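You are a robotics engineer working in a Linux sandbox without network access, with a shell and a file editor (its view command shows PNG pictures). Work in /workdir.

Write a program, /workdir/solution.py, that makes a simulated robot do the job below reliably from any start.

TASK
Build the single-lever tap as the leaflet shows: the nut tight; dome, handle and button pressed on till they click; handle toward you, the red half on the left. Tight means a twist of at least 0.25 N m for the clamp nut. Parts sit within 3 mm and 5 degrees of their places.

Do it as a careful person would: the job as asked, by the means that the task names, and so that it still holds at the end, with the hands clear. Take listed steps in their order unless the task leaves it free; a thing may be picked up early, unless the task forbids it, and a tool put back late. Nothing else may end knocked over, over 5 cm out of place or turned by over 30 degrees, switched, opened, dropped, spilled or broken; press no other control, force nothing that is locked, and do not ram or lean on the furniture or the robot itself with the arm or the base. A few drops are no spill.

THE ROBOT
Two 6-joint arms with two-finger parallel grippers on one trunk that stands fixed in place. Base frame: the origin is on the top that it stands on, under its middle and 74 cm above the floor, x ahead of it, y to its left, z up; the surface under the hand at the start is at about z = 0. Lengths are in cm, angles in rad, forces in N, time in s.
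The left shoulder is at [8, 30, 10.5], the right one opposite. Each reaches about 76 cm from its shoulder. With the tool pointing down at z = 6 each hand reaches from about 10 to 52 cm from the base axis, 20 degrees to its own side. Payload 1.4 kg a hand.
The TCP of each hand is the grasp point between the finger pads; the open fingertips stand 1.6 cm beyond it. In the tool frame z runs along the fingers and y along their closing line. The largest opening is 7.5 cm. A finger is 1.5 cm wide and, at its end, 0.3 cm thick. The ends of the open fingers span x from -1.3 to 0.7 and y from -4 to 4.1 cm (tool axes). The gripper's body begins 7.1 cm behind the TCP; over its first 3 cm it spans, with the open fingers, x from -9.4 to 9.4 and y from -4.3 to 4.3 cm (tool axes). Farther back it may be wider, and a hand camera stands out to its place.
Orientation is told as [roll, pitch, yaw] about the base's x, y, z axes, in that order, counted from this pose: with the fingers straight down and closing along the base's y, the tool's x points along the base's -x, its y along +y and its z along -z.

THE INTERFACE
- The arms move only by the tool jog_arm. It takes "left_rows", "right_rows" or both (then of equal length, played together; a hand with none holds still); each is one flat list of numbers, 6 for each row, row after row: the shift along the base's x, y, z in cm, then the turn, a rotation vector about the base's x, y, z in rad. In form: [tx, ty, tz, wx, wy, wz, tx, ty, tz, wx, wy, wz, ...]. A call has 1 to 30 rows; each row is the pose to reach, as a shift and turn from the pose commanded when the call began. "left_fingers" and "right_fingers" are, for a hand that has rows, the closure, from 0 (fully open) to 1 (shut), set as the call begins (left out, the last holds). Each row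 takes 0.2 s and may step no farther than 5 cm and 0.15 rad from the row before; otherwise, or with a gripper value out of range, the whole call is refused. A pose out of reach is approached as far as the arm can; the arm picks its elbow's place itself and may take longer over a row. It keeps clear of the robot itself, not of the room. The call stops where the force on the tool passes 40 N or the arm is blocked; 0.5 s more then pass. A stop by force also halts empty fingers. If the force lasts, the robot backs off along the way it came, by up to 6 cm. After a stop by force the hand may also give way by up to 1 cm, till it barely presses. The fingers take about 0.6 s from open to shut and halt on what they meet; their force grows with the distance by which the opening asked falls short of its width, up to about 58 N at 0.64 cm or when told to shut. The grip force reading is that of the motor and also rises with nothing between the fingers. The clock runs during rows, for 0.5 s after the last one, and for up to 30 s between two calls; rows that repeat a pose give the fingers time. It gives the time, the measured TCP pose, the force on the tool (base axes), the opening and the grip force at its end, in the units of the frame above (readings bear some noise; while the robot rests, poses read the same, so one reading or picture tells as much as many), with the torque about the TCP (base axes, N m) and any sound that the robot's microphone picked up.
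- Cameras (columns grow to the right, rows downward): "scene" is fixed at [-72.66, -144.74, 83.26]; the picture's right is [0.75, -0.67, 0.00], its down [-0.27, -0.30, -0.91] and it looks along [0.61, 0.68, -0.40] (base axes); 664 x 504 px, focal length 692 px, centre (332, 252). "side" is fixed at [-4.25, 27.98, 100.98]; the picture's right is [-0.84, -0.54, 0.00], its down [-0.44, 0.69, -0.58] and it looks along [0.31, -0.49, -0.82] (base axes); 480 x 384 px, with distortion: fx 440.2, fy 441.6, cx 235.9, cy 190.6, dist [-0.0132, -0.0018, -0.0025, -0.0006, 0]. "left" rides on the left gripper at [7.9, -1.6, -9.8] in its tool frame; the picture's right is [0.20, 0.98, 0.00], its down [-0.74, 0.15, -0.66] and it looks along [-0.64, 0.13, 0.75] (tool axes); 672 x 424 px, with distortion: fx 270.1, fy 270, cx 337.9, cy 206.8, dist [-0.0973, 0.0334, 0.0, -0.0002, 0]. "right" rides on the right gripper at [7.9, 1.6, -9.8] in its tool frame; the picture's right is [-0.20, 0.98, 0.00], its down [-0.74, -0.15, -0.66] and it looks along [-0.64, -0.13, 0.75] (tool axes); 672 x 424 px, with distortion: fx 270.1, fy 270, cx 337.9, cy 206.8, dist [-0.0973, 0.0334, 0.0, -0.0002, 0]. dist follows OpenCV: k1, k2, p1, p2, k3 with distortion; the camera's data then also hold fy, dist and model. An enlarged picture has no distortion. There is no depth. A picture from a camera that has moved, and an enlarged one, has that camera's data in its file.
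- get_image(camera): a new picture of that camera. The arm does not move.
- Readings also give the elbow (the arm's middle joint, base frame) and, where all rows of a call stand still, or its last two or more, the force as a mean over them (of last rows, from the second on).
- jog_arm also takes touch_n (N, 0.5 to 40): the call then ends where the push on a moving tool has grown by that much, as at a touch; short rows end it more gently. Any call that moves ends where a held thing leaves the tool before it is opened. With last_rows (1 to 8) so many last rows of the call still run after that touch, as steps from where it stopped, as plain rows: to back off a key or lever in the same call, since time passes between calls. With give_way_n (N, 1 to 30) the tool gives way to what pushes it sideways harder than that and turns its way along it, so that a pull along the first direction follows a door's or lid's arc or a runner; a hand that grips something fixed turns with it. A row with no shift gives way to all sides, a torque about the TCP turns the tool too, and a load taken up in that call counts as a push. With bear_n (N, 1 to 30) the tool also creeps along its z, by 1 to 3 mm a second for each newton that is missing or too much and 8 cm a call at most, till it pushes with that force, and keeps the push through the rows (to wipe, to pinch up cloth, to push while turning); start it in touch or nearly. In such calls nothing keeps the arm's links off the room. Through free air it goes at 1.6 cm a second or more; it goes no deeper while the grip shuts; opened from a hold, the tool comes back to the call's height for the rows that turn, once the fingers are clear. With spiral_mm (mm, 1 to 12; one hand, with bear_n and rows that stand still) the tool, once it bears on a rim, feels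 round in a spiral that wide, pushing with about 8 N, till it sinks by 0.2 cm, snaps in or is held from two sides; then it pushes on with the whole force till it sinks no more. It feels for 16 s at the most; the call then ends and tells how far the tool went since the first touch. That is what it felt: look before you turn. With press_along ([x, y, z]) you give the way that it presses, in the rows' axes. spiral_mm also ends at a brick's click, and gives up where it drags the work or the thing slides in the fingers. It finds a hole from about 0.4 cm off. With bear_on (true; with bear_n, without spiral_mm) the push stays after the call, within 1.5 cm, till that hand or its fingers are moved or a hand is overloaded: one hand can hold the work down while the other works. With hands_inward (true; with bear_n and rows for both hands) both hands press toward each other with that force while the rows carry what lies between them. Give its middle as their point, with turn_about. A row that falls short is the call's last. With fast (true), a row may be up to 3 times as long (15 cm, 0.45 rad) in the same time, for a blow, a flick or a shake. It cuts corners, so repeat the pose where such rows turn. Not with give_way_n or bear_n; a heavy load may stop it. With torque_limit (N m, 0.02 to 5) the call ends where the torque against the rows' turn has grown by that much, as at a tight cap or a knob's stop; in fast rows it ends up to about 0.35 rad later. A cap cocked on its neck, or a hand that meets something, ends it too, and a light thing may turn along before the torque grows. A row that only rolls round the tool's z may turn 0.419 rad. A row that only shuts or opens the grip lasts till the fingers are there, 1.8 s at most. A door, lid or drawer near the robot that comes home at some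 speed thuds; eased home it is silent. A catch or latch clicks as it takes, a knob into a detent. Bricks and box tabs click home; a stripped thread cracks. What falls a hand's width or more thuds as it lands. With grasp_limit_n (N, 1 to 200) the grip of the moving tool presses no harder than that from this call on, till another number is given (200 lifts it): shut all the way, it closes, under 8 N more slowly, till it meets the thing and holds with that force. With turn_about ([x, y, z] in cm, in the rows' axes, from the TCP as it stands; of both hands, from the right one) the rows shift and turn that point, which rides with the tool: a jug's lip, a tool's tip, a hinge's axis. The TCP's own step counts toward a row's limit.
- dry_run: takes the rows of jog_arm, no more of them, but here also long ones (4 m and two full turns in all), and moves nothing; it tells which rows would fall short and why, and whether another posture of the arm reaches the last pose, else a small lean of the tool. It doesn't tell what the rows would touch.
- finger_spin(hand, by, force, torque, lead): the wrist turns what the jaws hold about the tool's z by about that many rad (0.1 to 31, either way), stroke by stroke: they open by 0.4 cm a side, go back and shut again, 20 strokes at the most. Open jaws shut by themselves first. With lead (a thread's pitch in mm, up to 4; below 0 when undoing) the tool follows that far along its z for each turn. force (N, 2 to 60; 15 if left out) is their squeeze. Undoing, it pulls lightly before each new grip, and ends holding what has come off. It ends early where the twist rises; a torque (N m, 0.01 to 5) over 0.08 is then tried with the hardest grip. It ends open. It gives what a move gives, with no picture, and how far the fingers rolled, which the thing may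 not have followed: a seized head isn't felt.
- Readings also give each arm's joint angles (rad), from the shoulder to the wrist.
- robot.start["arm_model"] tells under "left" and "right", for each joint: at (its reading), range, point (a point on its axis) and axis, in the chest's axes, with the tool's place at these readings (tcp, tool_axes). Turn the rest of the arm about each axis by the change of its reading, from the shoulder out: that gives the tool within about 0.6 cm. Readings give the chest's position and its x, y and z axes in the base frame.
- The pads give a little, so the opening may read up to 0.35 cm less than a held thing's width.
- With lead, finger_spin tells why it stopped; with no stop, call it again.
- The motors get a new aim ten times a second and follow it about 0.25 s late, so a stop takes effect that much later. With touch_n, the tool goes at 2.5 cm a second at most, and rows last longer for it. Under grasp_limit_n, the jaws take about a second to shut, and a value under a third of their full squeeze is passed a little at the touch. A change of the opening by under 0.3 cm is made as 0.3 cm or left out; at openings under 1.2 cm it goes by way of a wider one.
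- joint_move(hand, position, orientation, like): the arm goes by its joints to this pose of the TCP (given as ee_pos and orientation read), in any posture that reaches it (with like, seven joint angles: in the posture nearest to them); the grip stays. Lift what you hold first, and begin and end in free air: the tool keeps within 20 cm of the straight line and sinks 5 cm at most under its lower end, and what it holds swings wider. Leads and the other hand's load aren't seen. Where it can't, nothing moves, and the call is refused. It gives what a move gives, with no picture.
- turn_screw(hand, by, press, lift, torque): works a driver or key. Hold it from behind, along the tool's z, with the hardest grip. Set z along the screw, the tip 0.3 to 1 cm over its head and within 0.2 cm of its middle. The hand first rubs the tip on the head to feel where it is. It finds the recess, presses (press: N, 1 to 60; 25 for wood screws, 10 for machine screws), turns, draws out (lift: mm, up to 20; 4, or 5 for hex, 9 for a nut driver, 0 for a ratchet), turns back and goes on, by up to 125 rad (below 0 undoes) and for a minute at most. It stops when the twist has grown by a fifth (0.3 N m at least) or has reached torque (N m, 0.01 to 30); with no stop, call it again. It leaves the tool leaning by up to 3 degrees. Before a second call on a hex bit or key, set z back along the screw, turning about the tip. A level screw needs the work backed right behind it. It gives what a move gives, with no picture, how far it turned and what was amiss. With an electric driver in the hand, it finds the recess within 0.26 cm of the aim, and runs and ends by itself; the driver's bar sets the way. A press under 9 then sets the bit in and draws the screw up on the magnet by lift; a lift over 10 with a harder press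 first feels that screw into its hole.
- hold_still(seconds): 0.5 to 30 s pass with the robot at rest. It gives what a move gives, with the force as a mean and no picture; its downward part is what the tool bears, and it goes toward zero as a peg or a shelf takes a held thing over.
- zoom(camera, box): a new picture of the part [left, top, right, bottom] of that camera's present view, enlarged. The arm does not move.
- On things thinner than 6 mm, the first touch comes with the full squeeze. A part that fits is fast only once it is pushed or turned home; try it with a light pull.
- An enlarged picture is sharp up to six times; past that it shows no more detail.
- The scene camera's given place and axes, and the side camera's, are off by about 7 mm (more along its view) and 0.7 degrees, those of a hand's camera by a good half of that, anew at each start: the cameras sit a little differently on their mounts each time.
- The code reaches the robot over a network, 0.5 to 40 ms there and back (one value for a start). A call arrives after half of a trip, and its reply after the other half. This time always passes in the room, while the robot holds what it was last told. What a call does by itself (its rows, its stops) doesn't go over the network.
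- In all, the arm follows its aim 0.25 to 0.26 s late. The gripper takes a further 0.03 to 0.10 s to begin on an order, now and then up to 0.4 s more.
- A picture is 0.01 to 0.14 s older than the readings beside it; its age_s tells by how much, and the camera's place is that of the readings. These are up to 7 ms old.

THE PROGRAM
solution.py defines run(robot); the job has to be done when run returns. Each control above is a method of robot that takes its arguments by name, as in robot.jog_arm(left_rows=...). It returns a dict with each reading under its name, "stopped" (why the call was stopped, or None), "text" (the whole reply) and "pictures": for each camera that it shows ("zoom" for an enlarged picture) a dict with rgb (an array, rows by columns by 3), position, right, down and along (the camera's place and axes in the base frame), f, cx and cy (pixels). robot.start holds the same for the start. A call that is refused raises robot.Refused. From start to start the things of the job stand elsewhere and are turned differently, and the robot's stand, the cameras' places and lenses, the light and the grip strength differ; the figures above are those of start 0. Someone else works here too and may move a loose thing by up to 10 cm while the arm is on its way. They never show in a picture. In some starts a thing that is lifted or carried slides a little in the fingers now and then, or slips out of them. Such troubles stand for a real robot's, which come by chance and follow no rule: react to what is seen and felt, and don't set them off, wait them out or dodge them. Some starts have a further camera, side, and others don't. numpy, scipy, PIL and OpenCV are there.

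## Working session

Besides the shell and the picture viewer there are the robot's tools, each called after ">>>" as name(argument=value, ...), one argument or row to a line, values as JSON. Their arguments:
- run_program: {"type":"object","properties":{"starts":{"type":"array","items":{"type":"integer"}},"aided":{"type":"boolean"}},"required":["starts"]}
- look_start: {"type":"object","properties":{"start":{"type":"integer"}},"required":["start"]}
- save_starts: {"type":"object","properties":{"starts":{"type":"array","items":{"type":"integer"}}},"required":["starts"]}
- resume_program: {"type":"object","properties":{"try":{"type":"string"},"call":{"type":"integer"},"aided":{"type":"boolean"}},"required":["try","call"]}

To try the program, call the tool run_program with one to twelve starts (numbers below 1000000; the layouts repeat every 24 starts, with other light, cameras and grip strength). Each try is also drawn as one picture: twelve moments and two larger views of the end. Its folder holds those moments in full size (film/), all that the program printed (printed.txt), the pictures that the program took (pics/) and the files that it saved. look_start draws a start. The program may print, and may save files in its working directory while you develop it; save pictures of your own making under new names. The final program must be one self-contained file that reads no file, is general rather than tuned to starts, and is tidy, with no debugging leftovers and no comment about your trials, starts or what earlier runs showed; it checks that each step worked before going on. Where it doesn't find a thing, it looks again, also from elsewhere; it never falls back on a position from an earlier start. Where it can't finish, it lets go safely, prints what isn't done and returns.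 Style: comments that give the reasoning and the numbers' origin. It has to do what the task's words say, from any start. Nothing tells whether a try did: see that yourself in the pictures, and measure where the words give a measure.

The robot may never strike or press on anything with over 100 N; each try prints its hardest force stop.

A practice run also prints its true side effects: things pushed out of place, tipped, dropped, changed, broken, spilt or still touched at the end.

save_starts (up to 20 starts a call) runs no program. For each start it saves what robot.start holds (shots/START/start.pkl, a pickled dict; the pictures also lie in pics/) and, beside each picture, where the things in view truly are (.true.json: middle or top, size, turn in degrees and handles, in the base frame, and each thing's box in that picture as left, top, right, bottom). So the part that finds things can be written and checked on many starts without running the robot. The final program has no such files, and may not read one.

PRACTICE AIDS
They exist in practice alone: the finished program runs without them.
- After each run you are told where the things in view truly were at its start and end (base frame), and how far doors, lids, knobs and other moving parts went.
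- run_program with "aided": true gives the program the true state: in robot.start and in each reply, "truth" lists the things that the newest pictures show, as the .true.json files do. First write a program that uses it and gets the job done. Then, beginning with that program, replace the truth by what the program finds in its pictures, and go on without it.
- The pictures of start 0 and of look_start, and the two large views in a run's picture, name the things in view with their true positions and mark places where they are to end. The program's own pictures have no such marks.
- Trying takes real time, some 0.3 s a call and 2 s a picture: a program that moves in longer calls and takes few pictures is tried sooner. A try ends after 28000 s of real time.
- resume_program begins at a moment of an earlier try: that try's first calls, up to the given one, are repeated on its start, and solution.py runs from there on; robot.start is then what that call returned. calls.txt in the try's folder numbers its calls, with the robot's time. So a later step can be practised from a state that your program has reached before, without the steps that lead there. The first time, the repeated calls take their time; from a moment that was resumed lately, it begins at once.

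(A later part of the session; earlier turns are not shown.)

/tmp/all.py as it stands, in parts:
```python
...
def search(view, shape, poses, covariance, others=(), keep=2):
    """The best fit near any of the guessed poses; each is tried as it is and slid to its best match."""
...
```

View /tmp/m.png

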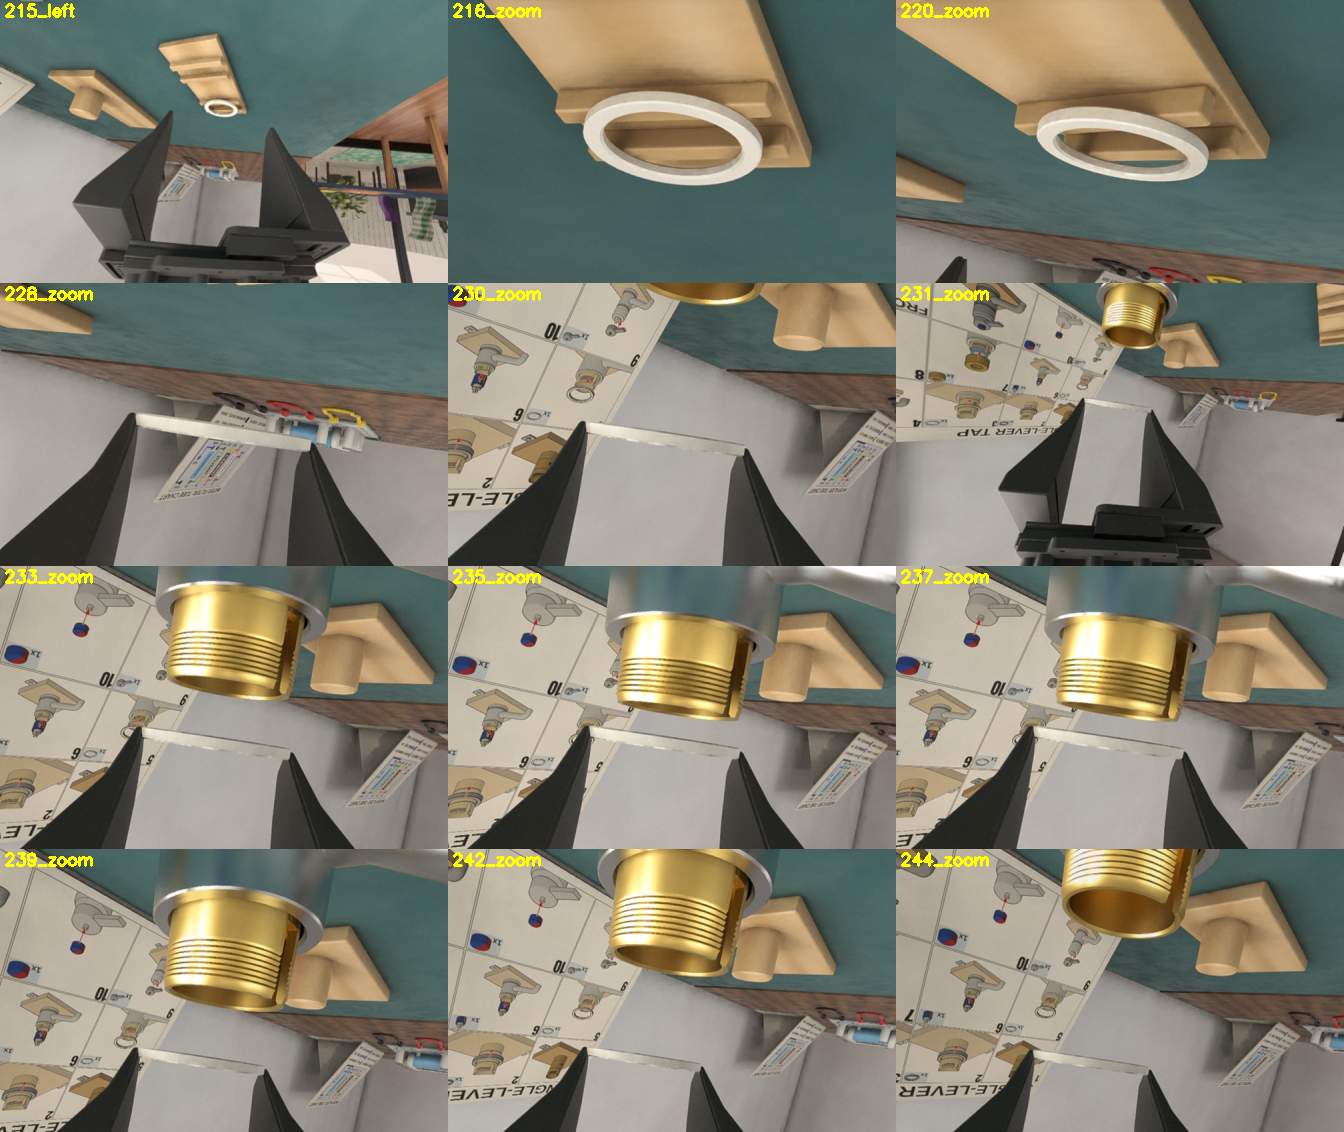

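View /tmp/m2.png

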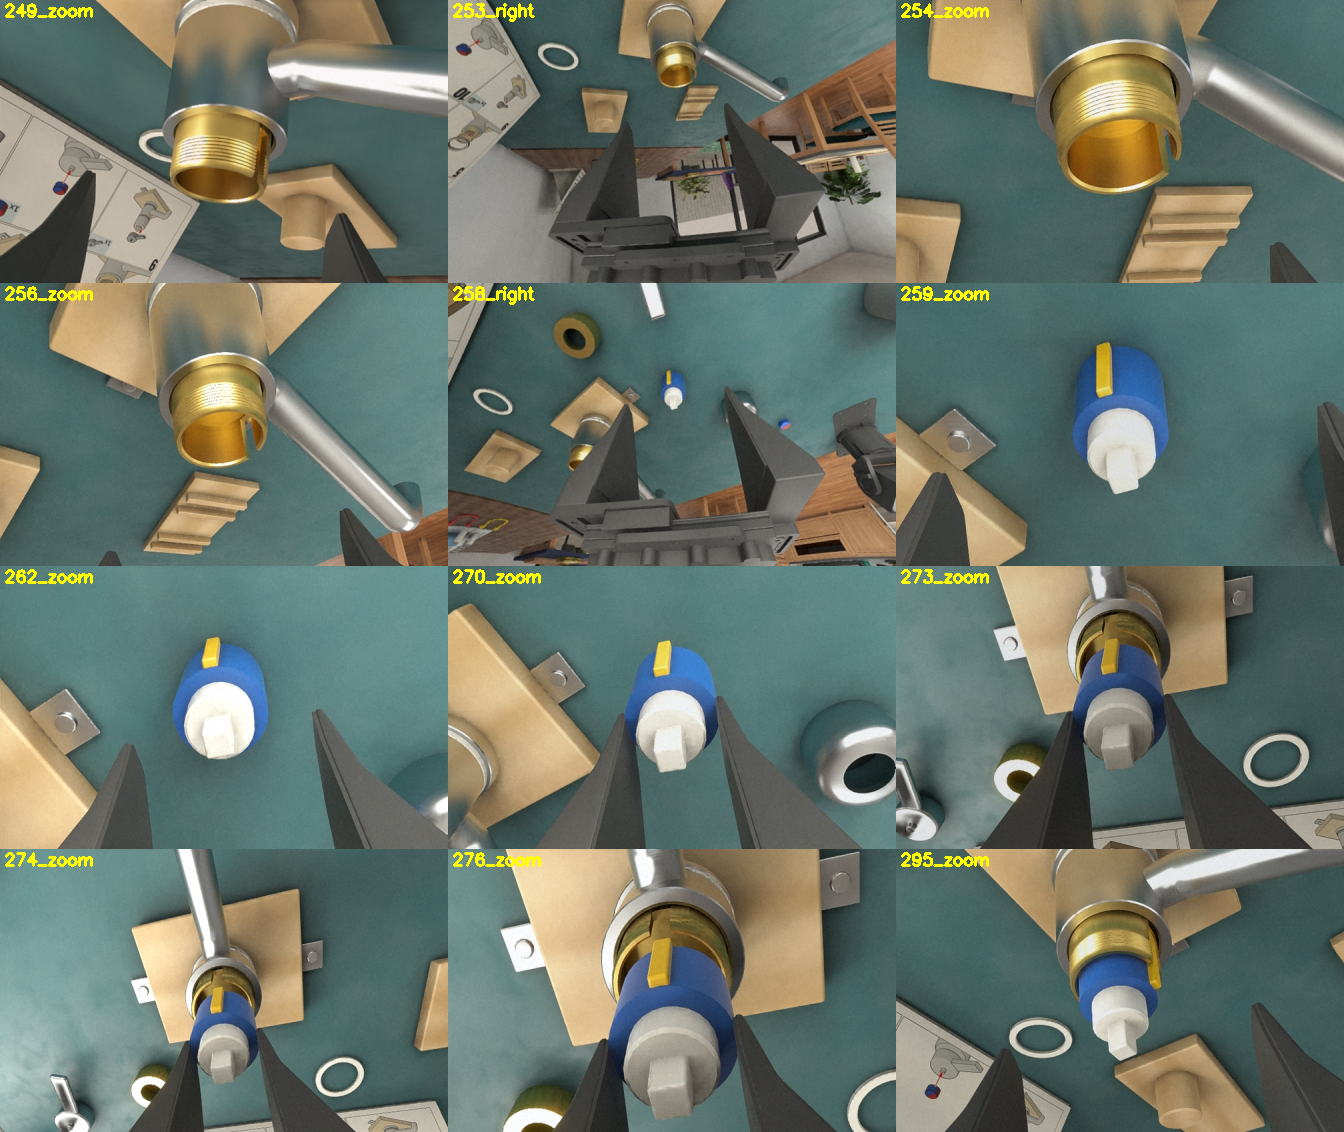

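```bash
cd /workdir && sed -n 75,325p src/h_plan.py
```

```text
            depth = min(0.7, (part.top - low) / 2)
            # A fingertip is 1.06 cm wide, so its lower corner hangs by half of that times the lean.
            height = low + depth * math.cos(lean) + 0.53 * abs(math.sin(lean))
            if height < part.top + 0.25:
                cost = (2.5 + 0.4 * part.click) * (lean - BEST_LEAN) ** 2 + 1.5 * (low != part.lows[0])
                # With more lean, neither the button's top nor the tap's board shows, and these tell its turn.
                cost += 3 * (kind == "button" and lean > 0.6)
                rows += [(pad_grasp((0, 0, height), tool_pose(UP, a, lean)[:3, :3], depth), part.width, style, cost)
                         for a in around]
        if len(SOLIDS[kind]) > 1:
            free = Space(SOLIDS[kind][1:]).clearance(carried(np.array([r[0] for r in rows]), hand_balls(part.width)))
            rows = [row for row, clear in zip(rows, free) if clear > 0.3]
        if kind not in ("spout", "glide ring"):
            # From all round, for when it has fallen over.
            for lean, a in itertools.product(np.arange(-16, 16) * math.pi / 16, around):
                point = (0, 0, part.top / 2 + math.copysign(0.22, math.cos(lean)))
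                rows.append((pad_grasp(point, tool_pose(UP, a, lean)[:3, :3], min(0.5, 0.3 * part.top)),
                             part.width, -1, 0.6))
        if kind.endswith("ring"):
            # By the wall, which takes the least room. A flat finger in the bore adds 0.2 cm to its width.
            wall, depth = part.width / 2 - 1.95, 0.3 * part.top
            for side, lean, a in itertools.product((1, -1), (0, BEST_LEAN, 0.48), around):
                point = rot(a * UP) @ (0, side * (part.width - wall) / 2, 0.15 + depth + 0.53 * math.sin(lean))
                rows.append((pad_grasp(point, tool_pose(UP, a, lean)[:3, :3], depth), wall, -1, 0.4))
        if kind == "spout":
            # Across the tube: from above, aslant, and from a side for when it lies.
            # The farther from the centre of weight, the worse.
            ways = [(0, lean) for lean in (0, 0.3, 0.6, 0.9, 1.2)] + [
                (side * about, lean) for side in (1, -1) for about in (0.6, 0.8, 1.0, 1.3, 1.57, 1.85, 2.15, 2.45)
                for lean in (-0.3, 0, 0.3, 0.6, 0.85)]
            for x, heading, (about, lean) in itertools.product((6.0, 7.5, 9.0, 11.0, 13.0), (0, math.pi), ways):
                R = TUBE_AXES @ rot([about, 0, 0]) @ tool_pose(UP, heading, lean)[:3, :3]
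                point = (x, 0, 2.25 + 0.49 * (x - 3.81))
                rows.append((pad_grasp(point, R, 0.6 - 0.3 * abs(lean) * (about != 0)), 2.1, -1, 0.4 * (x - 5)))
        if kind == "handle":
            # Across the lever: its width, or its thickness for when it lies on a side.
            for x, heading, lean, side in itertools.product((4.2, 6.5), (0, math.pi), LEANS[::2], (0, 1, -1)):
                R = rot([side * math.pi / 2, 0, 0]) @ tool_pose(UP, heading, lean)[:3, :3]
                rows.append((LEVER @ pad_grasp((x, 0, 0), R, 0.5), 0.69 if side else 1.75, -1, 0.4 * (x - 3)))
        own = Space(SOLIDS[kind])
        rows = [row for row in rows
                if row[2] >= 0 or own.clearance(carried(row[0], hand_balls(row[1] + SPARES[1]))) > 0.25]
        self.G, self.width, self.style, self.cost = (np.array(column) for column in zip(*rows))


grasps_of = functools.cache(Grasps)


def over(arm, T, height):
    """Tool poses (..., 4, 4) raised by a height. Far out, the arm can rise only on an arc round its shoulder."""
    out, T = (T[..., :3, 3] - np.append(arm.kin.base, 0)) * (1, 1, 0), T.copy()
    T[..., :3, 3] += height * (UP - 0.25 * unit(out) * (np.linalg.norm(out, axis=-1, keepdims=True) > 62))
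    return T


def pose_cost(arm, way, balls, space):
    """How hard it is for the tool to pass the poses along the first axis of `way`; inf if it can't."""
    way = np.asarray(way)
    cost, ok = np.full(way.shape[1:-2], np.inf), way[0, ..., 2, 2] < -0.4
    q, margin = arm.reach(way[:, ok])
    # The tremor and the wind-up for a push need about 0.04 rad of each joint's range.
    cost[ok] = np.where(margin > 0.04, 0.1 / np.maximum(margin, 0.04) + 0.12 * q[..., 5] ** 2, np.inf).max(0)
    q, ok = q[:, np.isfinite(cost[ok])], np.isfinite(cost)
    # The balls hold about 0.2 cm of spare; to use that up is the last resort.
    gaps = np.min([room(arm, angles, balls, space) for angles in q], 0) if ok.any() else 0
    cost[ok] += np.where(gaps > -0.2, 0.25 / np.maximum(gaps, 0.18) + 25 * np.maximum(0.18 - gaps, 0), np.inf)
    return cost


def taking_costs(arm, kind, T, space, spare, heights=(0, 1.5, HOVER), thin=1):
    """For part poses (..., 4, 4) and each grasp the cost of going there, the fingers wider by `spare`."""
    grasps = grasps_of(kind)
    cost = np.empty(T.shape[:-2] + grasps.cost.shape)
    for width in set(grasps.width):
        these = grasps.width == width
        tool = T[..., None, :, :] @ grasps.G[these]
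        cost[..., these] = pose_cost(arm, [over(arm, tool, height) for height in heights],
                                     hand_balls(min(width + spare, FULL_OPENING))[::thin], space)
    return cost


def stack_top(cell, but=None):
    return max([BODY_TOP] + [T[2, 3] + shape_of(thing.kind).vertices[:, 2].max()
                             for thing, T in cell.stack.items() if thing.kind != "spout" and thing is not but])


def planning_space(cell, arm, but=None):
    return cell.space(arm, but, parked(cell.other(arm)))


class Plan:
    """The cheapest transfer of a thing, given for each arm and grasp the costs of taking it and of going on.

    With `targets`, poses in the tap's axes, the plan ends on the tap; without, on the table.
    """

    def __init__(self, cell, thing, taking, onward, targets=None):
        grasps, T, total = grasps_of(thing.kind), cell.pose_of(thing), taking + onward
        spare, a, number = np.unravel_index(total.argmin(), total.shape)
        self.thing, self.arm, self.cost = thing, cell.arms[a], total.min()
        if self.cost == math.inf:
            # The nearer hand may yet find a way by a closer look.
            self.arm = min(cell.arms, key=lambda arm: norm(arm.kin.base - T[:2, 3]))
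        self.grasp, self.width = grasps.G[number], grasps.width[number]
        self.target = None if targets is None else targets[a, number]
        self.opening = min(self.width + SPARES[spare], FULL_OPENING)


def reaching_costs(cell, thing, whim):
    """The cost of taking a thing, for each of the SPARES, arms and grasps.

    The fingers have to get round it, and must meet nothing else as they shut: a push on a rib would
    turn its board. An arm that has failed at it is shunned, most of all with a like grasp.
    """
    T = cell.pose_of(thing)
    wide = [[taking_costs(arm, thing.kind, T, planning_space(cell, arm), spare) for arm in cell.arms]
            for spare in SPARES]
    shut = [taking_costs(arm, thing.kind, T, planning_space(cell, arm, thing), 0, (0,)) for arm in cell.arms]
    cost = np.maximum(wide, shut) + np.reshape((0, 0.8), (2, 1, 1))
    for plan in thing.failures:
        unlike = np.linalg.norm((grasps_of(thing.kind).G - plan.grasp)[:, :3] * (1, 1, 1, 0.1), axis=(1, 2))
        cost[:, cell.arms.index(plan.arm)] += 1 + 2 * np.exp(-(unlike / 0.5) ** 2)
    return cost + whim * cell.chance.random(cost.shape[1:])


def turning_room(thing):
    """The nut needs room to be turned; 0.8 rad each way gives strokes of a quarter turn at least."""
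    return (0, -0.8, 0.8) if thing.kind == "nut" else (0,)


def pushing_cost(cell, arm, step):
    """Beyond 42 cm the arm is so soft that the wind-up for a hard push may count as a blockage."""
    return step.part.click * max(norm(cell.tap[:2, 3] - arm.kin.base) - 42, 0) / 100


def fitting_costs(cell, thing, step):
    """For each arm and grasp the cost of fitting the part with it, and the part's pose on the tap then."""
    grasps, balls = grasps_of(thing.kind), hand_balls(step.part.width + 0.8)
    G, style = grasps.G, grasps.style
    way = [cell.tap @ flat_pose(0, 0, z, turn) @ G for turn in turning_room(thing)
           for z in (max(LOWEST, step.seat), stack_top(cell, thing) + 1.5)]
    cost = np.array([pose_cost(arm, way, balls, planning_space(cell, arm, thing)) + pushing_cost(cell, arm, step)
                     for arm in cell.arms]) + np.where(style >= 0, grasps.cost, np.inf)
    best = np.tile(np.arange(len(G)), (2, 1))
    for s in () if step.part.keyed else set(style):
        # A round part goes on with whatever turn suits the arm best.
        best[:, style == s] = np.where(style == s, cost, np.inf).argmin(1)[:, None]
    return np.take_along_axis(cost, best, 1), pose(p=(0, 0, step.seat)) @ G[best] @ np.linalg.inv(G)


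@functools.cache
def releases(kind):
    """For each rest in SET_DOWN the poses over a spot from which a part settles in it, the level one
    first, and their costs.

    The hand leans by 0.8 rad at most, so a part may have to be let go tipped, or a little over the
    table. One that is upside down gets no farther than onto its side, and has to be taken once more.
    """
    middle, poses, costs = shape_of(kind, 24).middle, [], []
    sizes = (0.1, 0.2, 0.35, 0.5, 0.7, 1.35, 1.57, 1.8, 2.7)
    tips = [(0, 0)] + list(itertools.product(sizes, np.arange(24) * math.pi / 12))
    for rest, (size, a), drop in itertools.product(SET_DOWN[kind], tips, (0, 0.4, 0.8)):
        T = resting(kind, rot([size * math.cos(a), size * math.sin(a), 0]) @ rest[:3, :3])
        poses.append(shifted(T, drop * UP - apply(T, middle) * (1, 1, 0)))
        costs.append(4 * size + 2 * drop + 3 * abs(apply(poses[-1] - rest, middle)[2]) + 10 * (size > 1))
    return np.reshape(poses, (len(SET_DOWN[kind]), -1, 4, 4)), np.reshape(costs, (len(SET_DOWN[kind]), -1))


@functools.cache
def tipping_costs(kind):
    """For each rest in SET_DOWN and each grasp the cost of the best release that keeps the hand over the table."""
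    grasps = grasps_of(kind)
    hands = np.array([carried(G, hand_balls(width + 1)) for G, width in zip(grasps.G, grasps.width)])
    return np.array([np.min([np.where((apply(T, hands[..., :3])[..., 2] - hands[..., 3]).min(1) > 0.1, cost, np.inf)
                             for T, cost in zip(*of_rest)], 0) for of_rest in zip(*releases(kind))])


def free_places(cell, thing):
    """Eight free spots between the things, where there surely is table, each with twelve turns."""
    bases = np.array([arm.kin.base for arm in cell.arms])
    hull = cv2.convexHull(np.float32([*bases, *(T[:2, 3] for _, T in cell.standing())]))
    spots = np.array([(x, y, 0.5) for x in range(0, 70, 2) for y in range(-70, 71, 2)
                      if cv2.pointPolygonTest(hull, (x, y), True) > -2])
    reach = np.linalg.norm(spots[:, None, :2] - bases, axis=2)
    # Wide gaps are best, and about 38 cm from an arm's foot, or from both; close to the robot is worst.
    worth = np.minimum(cell.space(but=thing).distance(spots) - shape_of(thing.kind, 24).radius, 6)
    worth -= 0.3 * np.abs(reach - 38).min(1) + 0.08 * np.maximum(reach.max(1) - 45, 0)
    worth -= np.maximum(24 - reach.min(1), 0) + np.maximum(20 - spots[:, 0], 0) * (np.abs(spots[:, 1]) < 30)
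    places = []
    for _ in range(8):
        spot = spots[worth.argmax()]
        worth[np.linalg.norm(spots - spot, axis=1) < 7] = -np.inf
        places += [flat_pose(*spot[:2], 0, turn) for turn in np.arange(12) * math.pi / 6]
    return np.array(places)


class Detour:
    """The ways of a part onto the tap by the table, with up to three new grips.

    `lying` is the cost of the rest of the way for each rest in SET_DOWN and each of the `places`,
    `holding` that for each arm and grasp with which the part is first brought to one of them.
    """

    def __init__(self, cell, thing, step):
        kind, grasps = thing.kind, grasps_of(thing.kind)
        self.places, space = free_places(cell, thing), cell.space(but=thing)
        poses = self.places @ releases(kind)[0][:, :1]
        self.free = np.array([space.clearance(carried(T, part_balls(kind, np.eye(4)))) > 1.5 for T in poses])
        # At a free spot every third ball of the hand tells enough; the part itself is in no grasp's way.
        there = np.array([[taking_costs(arm, kind, T, planning_space(cell, arm, thing), SPARES[1], (0, HOVER), 3)
                           for T in poses] for arm in cell.arms]) + np.where(self.free, 0, np.inf)[..., None]
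        direct, self.holding = fitting_costs(cell, thing, step)[0], np.inf
        for _ in range(3):
            self.lying = (there + np.minimum(direct, self.holding)[:, None, None]).min((0, 3))
            level = there + self.lying[..., None]
            # For a tipped release the arm's reach is only supposed, so it counts as one more grip.
            tipped = level.min((2, 3))[..., None] + tipping_costs(kind) + REGRASP
            self.holding = (np.minimum(level.min(2), tipped).min(1) + REGRASP
                            + np.where(grasps.style < 0, grasps.cost, grasps.cost / 3))


def under_spout(cell, thing):
    """Whether a loose part would meet the spout as it is lifted."""
    spout = next(other for other in cell.things if other.kind == "spout")
    if thing is spout or spout.T is None:
        return False
    way = np.concatenate([part_balls(thing.kind, shifted(thing.T, rise * UP)) for rise in (1.5, 3, HOVER)])
    return Space(solids_at("spout", cell.pose_of(spout))).clearance(way) < 0


def plan_fitting(cell, thing, step):
    """The way of a loose part onto the tap: straight, or first to where it can be taken better."""
    taking = reaching_costs(cell, thing, step.whim) + 5 * under_spout(cell, thing)
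    direct, targets = fitting_costs(cell, thing, step)
    plans = [Plan(cell, thing, taking, direct, targets)]
    if plans[0].cost > taking.min() + direct.min() + REGRASP + 1:
        plans.append(Plan(cell, thing, taking, Detour(cell, thing, step).holding))
    return min(plans, key=lambda plan: plan.cost)


def plan_on_tap(cell, step, target, swivel):
    """A grasp for a part that is on the tap, to swivel it or else to push it on to the target."""
    thing, grasps = step.thing, grasps_of(step.kind)
    lowest = shifted(target, max(LOWEST - target[2, 3], 0) * UP)
    way = np.array([cell.tap @ flat_pose(0, 0, 0, turn) @ blend(cell.stack[thing], lowest, share)
                    for share in (0.5, 1) for turn in turning_room(thing)])
    onward = np.array([taking_costs(arm, step.kind, way, planning_space(cell, arm, thing), SPARES[1]).max(0)
                       + pushing_cost(cell, arm, step) for arm in cell.arms])
    onward += np.where(grasps.style < 0, 0 if swivel else np.inf, grasps.cost)
    return Plan(cell, thing, reaching_costs(cell, thing, step.whim), onward,
                np.broadcast_to(target, onward.shape + (4, 4)))
```

```bash
cd /workdir && cat src/d_vision.py; cat tools/replay.py
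```

```text
# --------------------------------------------------------------------- vision
class View:
    """A picture without distortion, and the pose of its camera."""

    def __init__(self, picture, T=None):
        rgb, self.f = picture["rgb"], float(picture["f"])
        self.centre = np.array([picture["cx"], picture["cy"]], float) - 0.5
        if picture.get("dist") is not None:
            K = np.array([[self.f, 0, self.centre[0]], [0, picture.get("fy", self.f), self.centre[1]], [0, 0, 1]])
            square = K.copy()
            square[1, 1] = self.f
            rgb = cv2.undistort(rgb, K, np.array(picture["dist"], float), None, square)
        self.rgb = rgb
        self.size = np.array(rgb.shape[1::-1])
        self.smooth = cv2.GaussianBlur(rgb.astype(np.float32), (0, 0), 0.7)
        axes = np.array([picture["right"], picture["down"], picture["along"]], float).T
        self.T = pose(Rotation.from_matrix(axes).as_matrix(), picture["position"]) if T is None else T
        # An edge within this many pixels counts as found: 1.3, or 0.25 mm at the hand's distance.
        self.tolerance = max(1.3, self.f * 0.025 / 13)
        self.blockers = []  # (shape, pose in the camera's axes) of what stands in the way
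        self.gains = np.ones(3, np.float32)  # for red, green and blue, to take out the camera's cast
        self._responses = None

    @property
    def eye(self):
        return self.T[:3, 3]

    def pixels(self, C):
        return self.centre + self.f * C[..., :2] / np.maximum(C[..., 2:], 0.3)

    def project(self, P):
        return self.pixels(apply(inv(self.T), P))

    def rays(self, uv):
        x = (np.asarray(uv, float) - self.centre) / self.f
        return unit(np.concatenate([x, np.ones_like(x[..., :1])], -1)) @ self.T[:3, :3].T

    def on_level(self, uv, z):
        d = self.rays(uv)
        return self.eye + d * ((z - self.eye[2]) / np.minimum(d[..., 2:], -1e-3))

    def inside(self, uv, margin=2):
        return ((uv >= margin) & (uv <= self.size - 1 - margin)).all(-1)

    def sample(self, uv):
        uv = np.asarray(uv, np.float32)
        flat = cv2.remap(self.smooth, uv.reshape(len(uv), -1, 2), None, cv2.INTER_LINEAR,
                         borderMode=cv2.BORDER_REPLICATE)
        return flat.reshape(uv.shape[:-1] + (3,))

    def hidden(self, C, bodies):
        """Which points lie behind a face of one of the (shape, pose) bodies, all in the camera's axes."""
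        out = np.zeros(len(C), bool)
        if not len(C):
            return out
        x = (C[:, :2] / C[:, 2:]).astype(np.float32)
        for shape, A in bodies:
            front = shape.facing(inv(A)[:3, 3])
            corners = apply(A, shape.vertices)[shape.quads[front]]
            normals = shape.normals[front] @ A[:3, :3].T
            q = (corners[..., :2] / np.maximum(corners[..., 2:], 0.05)).astype(np.float32)
            lo, hi = q.min(1), q.max(1)
            near = (lo < x.max(0)).all(1) & (hi > x.min(0)).all(1) & (corners[..., 2].min(1) > 0.05)
            q, lo, hi, corners, normals = q[near], lo[near], hi[near], corners[near], normals[near]
            i, f = np.nonzero((x[:, None, 0] >= lo[:, 0]) & (x[:, None, 0] <= hi[:, 0])
                              & (x[:, None, 1] >= lo[:, 1]) & (x[:, None, 1] <= hi[:, 1]))
            side, to = (np.roll(q, -1, 1) - q)[f], x[i, None] - q[f]
            within = (side[..., 0] * to[..., 1] - side[..., 1] * to[..., 0] <= 1e-9).all(1)
            i, f = i[within], f[within]
            share = (normals[f] * corners[f].mean(1)).sum(1) / np.minimum((normals[f] * C[i]).sum(1), -1e-9)
            out[i[(1 - share) * C[i, 2] > 0.08]] = True
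        return out

    def edge_points(self, shape, T, spacing, others=(), clip=True):
        """Points on the shape's edges that should show, about `spacing` pixels apart."""
        A = inv(self.T) @ T
        front = shape.facing(inv(A)[:3, 3])[shape.edge_faces]
        contour = front[:, 0] != front[:, 1]
        edge = np.nonzero(contour | (front[:, 0] & (shape.creased | shape.painted)))[0]
        ends = apply(A, shape.vertices[shape.edges[edge]])
        ahead = ends[..., 2].min(1) > 1.0
        edge, ends = edge[ahead], ends[ahead]
        uv = self.pixels(ends)
        length = np.minimum(np.linalg.norm(uv[:, 1] - uv[:, 0], axis=1), 3000)
        total = np.concatenate([[0], np.cumsum(length)])
        at = np.arange(spacing / 2, total[-1], spacing)
        k = np.searchsorted(total, at) - 1
        t = ((at - total[k]) / length[k])[:, None]
        C = ends[k, 0] * (1 - t) + ends[k, 1] * t
        keep = ~self.hidden(C, [(shape, A)] + [(other, inv(self.T) @ B) for other, B in others])
        whole = max(keep.sum(), 1)
        if clip:
            keep &= self.inside(self.pixels(C), 3)
            keep[keep] = ~self.hidden(C[keep], self.blockers)
        k, C = k[keep], C[keep]
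        e = edge[k]
        d = unit(uv[k, 1] - uv[k, 0])
        # Normals point away from the face that shows, which is outward at an outline.
        normal = np.stack([-d[:, 1], d[:, 0]], 1) * np.where(front[e, 0], 1, -1)[:, None]
        return dict(P=apply(inv(A), C), uv=self.pixels(C), normal=normal,
                    strong=contour[e] | shape.painted[e], share=len(C) / whole)

    def edge_strength(self, uv, normal, reach):
        """Colour step across each edge point, at offsets of -reach to reach pixels."""
        offsets = np.arange(-2 * reach - 2, 2 * reach + 3) / 2
        along = np.stack([-normal[:, 1], normal[:, 0]], 1)
        line = uv[:, None] + offsets[None, :, None] * normal[:, None]
        colour = sum(self.sample(line + k * along[:, None]) for k in (-1.5, 0, 1.5)) / 3
        step = np.linalg.norm(colour[:, 3:] - colour[:, :-3], axis=2) / 1.5
        return (offsets[3:] + offsets[:-3]) / 2, step


def nearest_edges(view, uv, normal, reach):
    """For each point the offset of the likeliest edge within reach, and how clear it is (0..1)."""
    offsets, step = view.edge_strength(uv, normal, reach)
    peak = (step[:, 1:-1] >= step[:, :-2]) & (step[:, 1:-1] > step[:, 2:])
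    # Steps under about 2 grey levels a pixel are grain; over about 12 they are all alike.
    clear = np.clip((step[:, 1:-1] - 1.5) / (step[:, 1:-1] + 6.0), 0, 1) * peak
    k = (clear * np.exp(-0.5 * (offsets[1:-1] / (0.7 * reach)) ** 2)).argmax(1)
    i = np.arange(len(uv))
    a, b, c = step[i, k], step[i, k + 1], step[i, k + 2]
    return offsets[k + 1] + 0.25 * (a - c) / np.minimum(a - 2 * b + c, -1e-6) * peak[i, k], clear[i, k]


def pixel_jacobian(view, W, normal, pivot):
    """How far world points move along their normals in the picture, for a shift and a turn."""
    C = apply(inv(view.T), W)
    g = np.c_[normal, -(normal * C[:, :2]).sum(1) / C[:, 2]] * (view.f / C[:, 2:]) @ view.T[:3, :3].T
    return np.c_[g, np.cross(W - pivot, g)]


class Fit:
    """A fitted pose, the share of its edges that the picture bears out, and its covariance.

    The surprise is the squared distance from the prior pose, in standard deviations; the share
    tells how much of the shape is in the picture and not hidden; the support is the number of edge
    points that speak for the pose, beyond the 30 % that find some edge by chance.
    """

    def __init__(self, T, score=0.0, count=0, covariance=None, support=0.0):
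        self.T, self.score, self.count, self.covariance, self.support = T, score, count, covariance, support
        self.prior, self.surprise, self.share = T, 0.0, 0.0

    def or_better(self, other):
        """Another fit takes over if it is clearly better, and not merely by hiding its doubtful edges."""
        return other if other.score > self.score + 0.05 and other.support > self.support else self


def spread(shift, tilt, turn=None, axis=UP):
    """Covariance of a pose: shift in cm, tilt of `axis` and turn about it in rad."""
    C, along = np.zeros((6, 6)), np.outer(axis, axis)
    C[:3, :3] = np.diag(np.broadcast_to(shift, 3) ** 2.0)
    C[3:, 3:] = (np.eye(3) - along) * tilt ** 2 + along * (turn or tilt) ** 2
    return C


def refine(views, shape, T, covariance, reaches=(8, 5, 3, 2), others=(), prior=None):
    """Pulls a shape's edges onto those of the pictures, as far as `covariance` about `prior` allows."""
    prior = T if prior is None else prior
    stiffness = np.linalg.inv(covariance)
    fit = Fit(T)
    for reach in reaches:
        matches = []
        for view in views:
            size = view.f * shape.radius / max(norm(apply(T, shape.middle) - view.eye), shape.radius)
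            e = view.edge_points(shape, T, float(np.clip(size / 30, 2, 5)), others)
            if len(e["P"]) >= 8:
                offset, clear = nearest_edges(view, e["uv"], e["normal"], reach)
                matches.append((view, e, e["uv"] + offset[:, None] * e["normal"], clear))
        if not matches:
            return Fit(T)
        for _ in range(4):
            H, g = stiffness.copy(), -stiffness @ gap(T, prior)
            good = total = 0
            for view, e, found, clear in matches:
                W = apply(T, e["P"])
                miss = ((found - view.project(W)) * e["normal"]).sum(1)
                # Nearer to the lens than the fingertips, a shape's small faults show large.
                far = np.minimum(np.linalg.norm(W - view.eye, axis=1) / 12, 1)
                weight = np.where(e["strong"], 1.0, 0.4) * far
                good += (weight * np.minimum(clear / 0.4, 1) * (far * np.abs(miss) < view.tolerance)).sum()
                total += weight.sum()
                # Neighbouring points err together, so each counts as good to 2 pixels only.
                w = weight * clear / (1 + (miss / (0.3 * reach)) ** 2) * (far / 2.0) ** 2
                J = pixel_jacobian(view, W, e["normal"], T[:3, 3])
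                H += J.T @ (J * w[:, None])
                g += J.T @ (w * miss)
            T = nudged(T, np.linalg.solve(H, g))
        fit = Fit(T, good / total, sum(len(m[3]) for m in matches), np.linalg.inv(H), good - 0.3 * total)
    fit.prior, fit.surprise = prior, float(gap(T, prior) @ stiffness @ gap(T, prior))
    fit.share = matches[0][1]["share"]
    return fit


def edge_responses(view):
    """For 8 directions, how clearly an edge runs across that direction near each pixel."""
    if view._responses is None:
        gx, gy = (cv2.Sobel(view.smooth, cv2.CV_32F, *d, scale=1 / 8) for d in ((1, 0), (0, 1)))
        xx, xy, yy = (cv2.GaussianBlur((a * b).sum(2), (0, 0), 0.8) for a, b in ((gx, gx), (gx, gy), (gy, gy)))
        size = np.sqrt(xx + yy)
        ridge = size / (cv2.dilate(size, np.ones((3, 3))) + 1e-3)
        clear = np.clip((size - 1.5) / (size + 6.0), 0, 1) * ridge ** 2
        view._responses = []
        for a in np.arange(8) * math.pi / 8:
            agree = ((xx - yy) * math.cos(2 * a) + 2 * xy * math.sin(2 * a)) / (xx + yy + 1e-3)
            response = cv2.dilate(clear * np.maximum(agree, 0) ** 2, np.ones((3, 3)))
            view._responses.append(cv2.GaussianBlur(response, (0, 0), 0.8))
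    return view._responses


def slide(view, shape, T, reach, others=(), points=120):
    """Slides the shape's outline over the picture, `reach` pixels each way; gives the score map."""
    size = view.f * shape.radius / max(norm(apply(T, shape.middle) - view.eye), shape.radius)
    e = view.edge_points(shape, T, max(size * 14 / points, 1.5), others, clip=False)
    responses, n = edge_responses(view), 2 * reach + 1
    score = np.zeros((n, n), np.float32)
    bins = np.round(np.arctan2(e["normal"][:, 1], e["normal"][:, 0]) / (math.pi / 8)).astype(int) % 8
    weights = np.where(e["strong"], 1.0, 0.4)
    for (u, v), k, w in zip((np.round(e["uv"]).astype(int) - reach).tolist(), bins.tolist(), weights.tolist()):
        patch = responses[k][max(v, 0):max(v + n, 0), max(u, 0):max(u + n, 0)]
        top, left = max(-v, 0), max(-u, 0)
        score[top:top + patch.shape[0], left:left + patch.shape[1]] += w * patch
    return score / max(weights.sum(), 1)


def best_slide(view, shape, T, reach, others=()):
    """The pose, slid across the line of sight, that matches best."""
    score = slide(view, shape, T, reach, others)
    v, u = np.unravel_index(score.argmax(), score.shape)
    middle = apply(T, shape.middle)
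    uv = view.project(middle) + (u - reach, v - reach)
    to = view.eye + view.rays(uv) * norm(middle - view.eye)
    return Fit(shifted(T, to - middle), float(score[v, u]))


def search(view, shape, poses, covariance, others=(), keep=2):
    """The best fit near any of the guessed poses; each is tried as it is and slid to its best match."""
    distance = norm(apply(poses[0], shape.middle) - view.eye)
    doubt = math.sqrt(covariance[:3, :3].diagonal().max()) * view.f / distance
    slid = [(best_slide(view, shape, T, int(np.clip(2.5 * doubt, 6, 110)), others), T) for T in poses]
    slid.sort(key=lambda pair: -pair[0].score)
    starts = [(fit.T, prior) for fit, prior in slid[:keep]] + [(slid[0][1],) * 2] * (doubt < 40)
    fits = [refine([view], shape, T, covariance, (10, 7, 5, 3, 2), others, prior) for T, prior in starts]
    return likeliest(fits)


def likeliest(fits):
    """Of two fits that are nearly as good, the one nearer to its guess wins."""
    return max(fits, key=lambda fit: fit.score - 0.003 * fit.surprise)


def search_by_hub(view, kind, T, covariance):
    """A lever or tube may pass so near the lens that it would drag the fit off. So the hub is fitted
    alone, and the rest is then swung about it, in steps that move it by under 1 mm."""
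    hub, rest = (Shape(piece) for piece in pieces_of(kind, 48))
    start = search(view, hub, [T], covariance, [(rest, T)]).T
    swung = [start @ flat_pose(0, 0, 0, turn) for turn in np.arange(-12, 13) * 0.01]
    return likeliest([refine([view], shape_of(kind), A, covariance, (6, 4, 2), prior=T) for A in swung])
"""views of a run with the calibration of a checkpoint"""
import sys; sys.path.insert(0,'/workdir/tools')
from bundle import *
def nominal(arm):
    s=arm.side
    axes = np.array([[0.203 * s, 0.979, 0], [-0.738, 0.153 * s, -0.657], [-0.643, 0.133 * s, 0.754]])
    return pose(Rotation.from_matrix(axes.T).as_matrix(), (7.9, -1.63 * s, -9.77))
def stage(cell,arm,whole,pic,opening=7.5):
    """sets the readings from the whole picture `whole` (same posture) and makes arm.look give `pic`"""
    T=View(load_pic(whole)).T@inv(nominal(arm)); r=dict(cell.readings)
    r[arm.name+'_ee_pos']=T[:3,3]; r[arm.name+'_orientation']=Rotation.from_matrix(T[:3,:3]@TOOL_DOWN.T).as_euler('xyz'); r[arm.name+'_opening']=opening
    cell.readings=r; p=load_pic(pic)
    cell.call=lambda name,**k: dict(pictures={'zoom':p,arm.name:p},text='')
```

```bash
cd /workdir && sed -n 80,200p exp/dev.py; cat exp/full.py; awk '/===== glide ring/{c++} c==2' runs/043_start3018/out.txt | awk '/===== cartridge/{exit} 1' | cut -c1-190 | head -80
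```

```text
import io
class _P(pickle.Pickler):
    def persistent_id(self,o):
        if isinstance(o,type) and globals().get(o.__name__) is o: return ('cls',o.__name__)
        if o is _S.get('robot'): return ('robot',)
class _U(pickle.Unpickler):
    def persistent_load(self,p): return globals()[p[1]] if p[0]=='cls' else _S['robot']
def checkpoint(tag,state):
    with open('ck_%s.pkl'%tag,'wb') as f: _P(f).dump((state,_S['n'],_S['cell'].readings['clock']))
    say('CHECKPOINT',tag,'call',_S['n'])
def resumed(robot):
    """the state of the checkpoint named in /workdir/resume.txt, if this is a resumed try"""
    _S['robot']=robot
    if robot.start.get('clock',1)==0: return None
    state,_S['n'],clock=_U(open('/workdir/'+open('/workdir/resume.txt').read().strip(),'rb')).load()
    return state
def wrap_method(cls,name,after):
    f=getattr(cls,name)
    def g(self,*a,**k):
        r=f(self,*a,**k); after(r,self,*a,**k); return r
    setattr(cls,name,g)
def announced(name,text):
    f=globals()[name]
    def g(*a,**k):
        say(name.upper(),text(*a,**k)); return f(*a,**k)
    globals()[name]=g
TRUE_NAME={v:k for k,v in KINDS.items()}
def truth(kind): show_truth(TRUE_NAME[kind])
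def plan_text(p):
    return '%s %s cost %.1f %s lean %.2f open %.1f at %s target %s'%(p.thing.kind,p.arm.name,p.cost,'VIA' if p.target is None else 'final',tilt_of(-p.grasp),p.opening,p.thing.T[:2,3],'' if p.target is None else np.r_[p.target[:3,3],yaw_of(p.target)])
logged('best_plan',lambda r,*a: say('plan',plan_text(r)))
announced('grip',lambda cell,plan: plan_text(plan))
logged('grip',lambda r,cell,plan: say('gripped',r,plan.arm.opening,plan.arm.reading('grasp_force'),plan.arm.read_angles(),g6(gap(inv(plan.arm.in_hand),plan.grasp)) if r else ''))
logged('locate',lambda r,cell,arm,thing,whole: (say('located',thing.kind,'off %.2f'%r,cell.pose_of(thing)[:3,3]),truth(thing.kind)))
logged('inspect',lambda r,cell,arm,thing,*a: (say('inspected',thing.kind,r,g6(gap(cell.stack[thing],np.eye(4)))),truth(thing.kind)))
logged('examine',lambda f,cell,arm,kind,*a: 'locate' in (sys._getframe(2).f_code.co_name,sys._getframe(3).f_code.co_name) and keep(f.view,shape_of(kind),f,kind,'LOCATE'))
logged('look_in_hand',lambda r,cell,arm: truth(arm.held.kind))
announced('put_down',lambda cell,arm: arm.held.kind)
logged('choose_place',lambda r,cell,arm: say('place',r[:3,3],'tilt %.2f yaw %.2f'%(tilt_of(r),yaw_of(r)),'tool lean %.2f'%tilt_of(-r@inv(arm.in_hand))))
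announced('let_go',lambda cell,arm,on_tap=None: '%s %s'%(arm.held.kind,(arm.true_pose()@arm.in_hand)[:3,3]))
announced('swivel',lambda cell,step,yaw: '%s %.2f'%(step.kind,yaw))
logged('under_spout',lambda r,cell,thing: r and say('UNDER SPOUT',thing.kind))
announced('survey',lambda cell,wanted,tries: [t.kind for t in wanted][:2])
logged('go_to_view',lambda r,cell,arm,thing,*a: say('view',thing.kind,arm.name,arm.true_pose()[:3,3],'lean %.2f'%tilt_of(-arm.true_pose())))
wrap_method(Arm,'steady',lambda r,self,*a: say('  steady',g6(r)))
def fstate(self):
    return 'z %.2f %s F %s M %s op %.2f'%(self.height,g6(gap(self.arm.held_pose,self.goal(self.height)))[[0,1,3,4,5]],self.arm.reading('ft_force'),self.arm.reading('wrist_torque'),self.arm.opening)
wrap_method(Fitting,'see',lambda r,self,*a,**k: say('  see',fstate(self)))
wrap_method(Fitting,'play',lambda r,self,h,f=0,t=0,**k: say('  play to %.2f F %.0f turn %.2f:'%(np.ravel(h)[-1],np.ravel(f)[-1],np.ravel(t)[-1]),fstate(self)))
for _n in ('approach','slide_on','press','tighten','swivel'):
    def _w(n):
        f=getattr(Fitting,n)
        def g(self,*a):
            say(n.upper(),self.step.kind,*a); f(self,*a); say('done',n,self.step.secured); truth(self.step.kind)
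        setattr(Fitting,n,g)
    _w(_n)
_init=Setback.__init__
def _sb(self,*a): _init(self,*a); say('SETBACK',*a)
Setback.__init__=_sb
_persist=persist; _S['p']=0; _S['skip']=0
def persist(cell,step,action):
    _S['p']+=1
    if _S['p']<_S['skip']: return True
    checkpoint('p%d'%_S['p'],dict(cell=cell,p=_S['p']))
    say('CAL',cell.calibration.x[-3:],cell.calibration.x[:6]*100,cell.calibration.x[27:33]*100)
    say('=====',action.__name__,step.kind); r=_persist(cell,step,action); say('RESULT',action.__name__,step.kind,r,'whim',step.whim,'cpu %.0f'%time.process_time()); return r
_run=run
def run(robot):
    global Cell,wake_up,survey
    st=resumed(robot)
    if st:
        cell=_S['cell']=st['cell']; cell.readings=robot.start; _S['skip']=st['p']; real=survey
        cell.disturbed=True
        for s in cell.steps: s.__dict__.setdefault('whim',0.0)
        for t in cell.things:
            t.__dict__.setdefault('tumbled',False)
            if t.kind in open('/workdir/forget.txt').read().split(','): t.quality,t.tumbled,t.blur,t.T=0.0,True,5.0,flat_pose(t.T[0,3]+3,t.T[1,3]-2)
        def first(*a):
            global survey
            survey=real
        wake_up=lambda cell: None; survey=first
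        undone=build(cell); withdraw(cell); print(undone)
    else: _run(robot)
    say('END')
def snap(arm,tag,radius=16):
    cell=arm.cell; ims=[]
    for cam in ('scene','side'):
        p=cell.robot.start['pictures'].get(cam) if cam in cell.robot.start['pictures'] else None
        if p is None: continue
        C=np.array([p['right'],p['down'],p['along']])@(arm.true_pose()[:3,3]+4*UP-p['position'])
        ims.append(cell.call('zoom',camera=cam,box=zoom_box(p,C,radius))['pictures']['zoom']['rgb'])
    ims.append(cell.call('get_image',camera=arm.name)['pictures'][arm.name]['rgb'])
    _S['k']+=1; cv2.imwrite('o%03d_%03d_snap%s.jpg'%(_S['k'],_S['n'],tag),np.hstack([cv2.resize(i,(i.shape[1]*424//i.shape[0],424)) for i in ims])[...,::-1])
    say('SNAP',tag,'o%d'%_S['k'],arm.read_angles(),'F',arm.reading('ft_force'),'M',arm.reading('wrist_torque'))
wrap_method(Arm,'steady',lambda r,self,T,*a: r[2]>.45 and self.held is None and self.true_pose()[2,3]<4 and snap(self,'blocked'))

_steady=Arm.steady
def _weigh(self,T,speed=4.0):
    r=_steady(self,T,speed)
    if self.held is not None:
        with open('weigh.txt','a') as f: print(json.dumps(dict(n=_S['n'],kind=self.held.kind,arm=self.name,load=self.load,aim=self.aim.tolist(),read=self.read_angles().tolist(),sent=self.kin.inverse(self.sent)[0].tolist(),in_hand=self.in_hand.tolist(),F=self.reading('ft_force'),M=self.reading('wrist_torque'))),file=f)
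    return r
Arm.steady=_weigh
```

```bash
cd /workdir && ls -d runs/04[0-3]_* | wc -l; ls runs/043_start3018 | grep -v "^o[0-9]" | head -30; grep -n "=====" runs/043_start3018/out.txt | head -20; python - <<'EOF'
import glob,re,collections,numpy as np
lean=collections.defaultdict(list); insp=collections.defaultdict(list); fails=[]; last=collections.defaultdict(list)
for f in sorted(glob.glob('runs/0[34]*/out.txt')):
    L=open(f).read().splitlines(); step=None; see=None; n=0
    for i,l in enumerate(L):
        if '=====' in l: step=l.split('===== ')[1]; 
        m=re.search(r'GRIP (.*?) (left|right) cost \S+ final lean (\S+)',l)
        if m: lean[m[1]].append(float(m[3]))
        m=re.search(r'inspected (.*?) (True|False) \[(.*)\]',l)
        if m:
            if m[2]=='False': fails.append((f,l[:90]))
            else: insp[m[1]].append([float(x) for x in m[3].split()])
for k,v in lean.items(): print(k,sorted(collections.Counter(v).items()))
print(len(fails)); 
for x in fails: print(x)
for k,v in insp.items():
    z=np.array(v)[:,2]
    for name,zz in (('',z),) if k!='glide ring' else (('low',z[z<6]),('high',z[z>6])):
        print(k,name,len(zz),np.percentile(zz,[0,1,5,50,95,99,100]).round(2))
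EOF
```

```text
36
calls.txt
ck_p1.pkl
ck_p10.pkl
ck_p11.pkl
ck_p2.pkl
ck_p3.pkl
ck_p4.pkl
ck_p5.pkl
ck_p6.pkl
ck_p7.pkl
ck_p8.pkl
ck_p9.pkl
film
film.png
out.txt
pics
printed.txt
solution.py
weigh.txt
83:[67 68s] ===== advance base ring
149:[103 136s] ===== advance glide ring
231:[146 211s] ===== advance spout
316:[206 348s] ===== advance glide ring
412:[252 437s] ===== advance cartridge
469:[283 505s] ===== advance nut
628:[429 750s] ===== advance dome
690:[461 811s] ===== straighten spout
699:[463 814s] ===== advance handle
772:[500 886s] ===== advance button
830:[528 944s] ===== straighten spout
base ring [(0.24, 10), (0.3, 1), (0.36, 56), (0.48, 6), (0.6, 5), (0.82, 2), (0.95, 1)]
glide ring [(0.12, 3), (0.15, 1), (0.24, 6), (0.36, 96), (0.48, 13), (0.6, 13), (0.72, 4), (0.82, 5), (0.95, 3)]
spout [(0.0, 3), (0.12, 2), (0.14, 3), (0.24, 8), (0.36, 32), (0.44, 11), (0.48, 23), (0.58, 2), (0.6, 7), (0.72, 2), (0.74, 36), (0.9, 1), (0.96, 1)]
cartridge [(0.12, 4), (0.15, 6), (0.24, 6), (0.36, 36), (0.48, 32), (0.6, 8), (0.72, 5), (0.82, 4), (0.91, 2)]
nut [(0.24, 8), (0.36, 18), (0.48, 42), (0.6, 4)]
dome [(0.12, 1), (0.15, 2), (0.24, 12), (0.36, 55), (0.72, 2), (0.82, 4)]
handle [(0.12, 3), (0.24, 14), (0.36, 48), (0.48, 11), (0.6, 3), (0.69, 1), (0.79, 2)]
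button [(0.24, 1), (0.36, 36), (0.48, 23), (0.6, 7), (0.72, 4), (0.95, 1)]
14
('runs/035_start17/out.txt', '[600 1139s] inspected spout False [-0.09 -0.    3.21 -0.29 -0.34 -0.57]')
('runs/035_start17/out.txt', '[680 1332s] inspected spout False [-0.05 -0.07  3.19  0.19 -0.3  52.1 ]')
('runs/036_start44/out.txt', '[424 734s] inspected spout False [-0.09 -0.    3.28 -0.07  0.26 -2.14]')
('runs/037_start51/out.txt', '[495 902s] inspected spout False [ -0.06   0.07   3.41   0.59   2.14 -61.22]')
('runs/037_start51/out.txt', '[497 904s] inspected spout False [ -0.06   0.07   3.41   0.59   2.14 -61.22]')
('runs/037_start51/out.txt', '[499 906s] inspected spout False [ -0.06   0.07   3.41   0.59   2.14 -61.22]')
('runs/037_start51/out.txt', '[501 908s] inspected spout False [ -0.06   0.07   3.41   0.59   2.14 -61.22]')
('runs/037_start51/out.txt', '[503 911s] inspected spout False [ -0.06   0.07   3.41   0.59   2.14 -61.22]')
('runs/037_start51/out.txt', '[505 913s] inspected spout False [ -0.06   0.07   3.41   0.59   2.14 -61.22]')
('runs/037_start51/out.txt', '[507 915s] inspected spout False [ -0.06   0.07   3.41   0.59   2.14 -61.22]')
('runs/037_start51/out.txt', '[509 917s] inspected spout False [ -0.06   0.07   3.41   0.59   2.14 -61.22]')
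('runs/037_start51/out.txt', '[511 919s] inspected spout False [ -0.06   0.07   3.41   0.59   2.14 -61.22]')
('runs/037_start57/out.txt', '[450 817s] inspected spout False [ -0.07   0.03   3.41  -0.08   2.01 -25.44]')
('runs/037_start61/out.txt', '[281 525s] inspected spout False [-0.04 -0.02  3.67 -0.4  -1.97 22.59]')
base ring  71 [1.76 1.77 1.77 1.8  1.82 1.83 1.84]
glide ring low 71 [2.86 2.86 2.86 2.89 2.92 2.93 2.93]
glide ring high 71 [8.09 8.1  8.12 8.15 8.18 8.2  8.23]
spout  315 [3.04 3.18 3.22 3.38 3.45 3.7  3.83]
cartridge  70 [7.94 7.95 7.97 8.03 8.07 8.09 8.1 ]
nut  70 [9.1  9.11 9.12 9.17 9.2  9.21 9.22]
dome  74 [8.57 8.58 8.64 8.67 8.72 8.8  8.8 ]
handle  81 [12.61 12.61 12.67 12.7  12.75 12.77 12.78]
button  70 [14.66 14.66 14.66 14.69 14.71 14.71 14.71]
```

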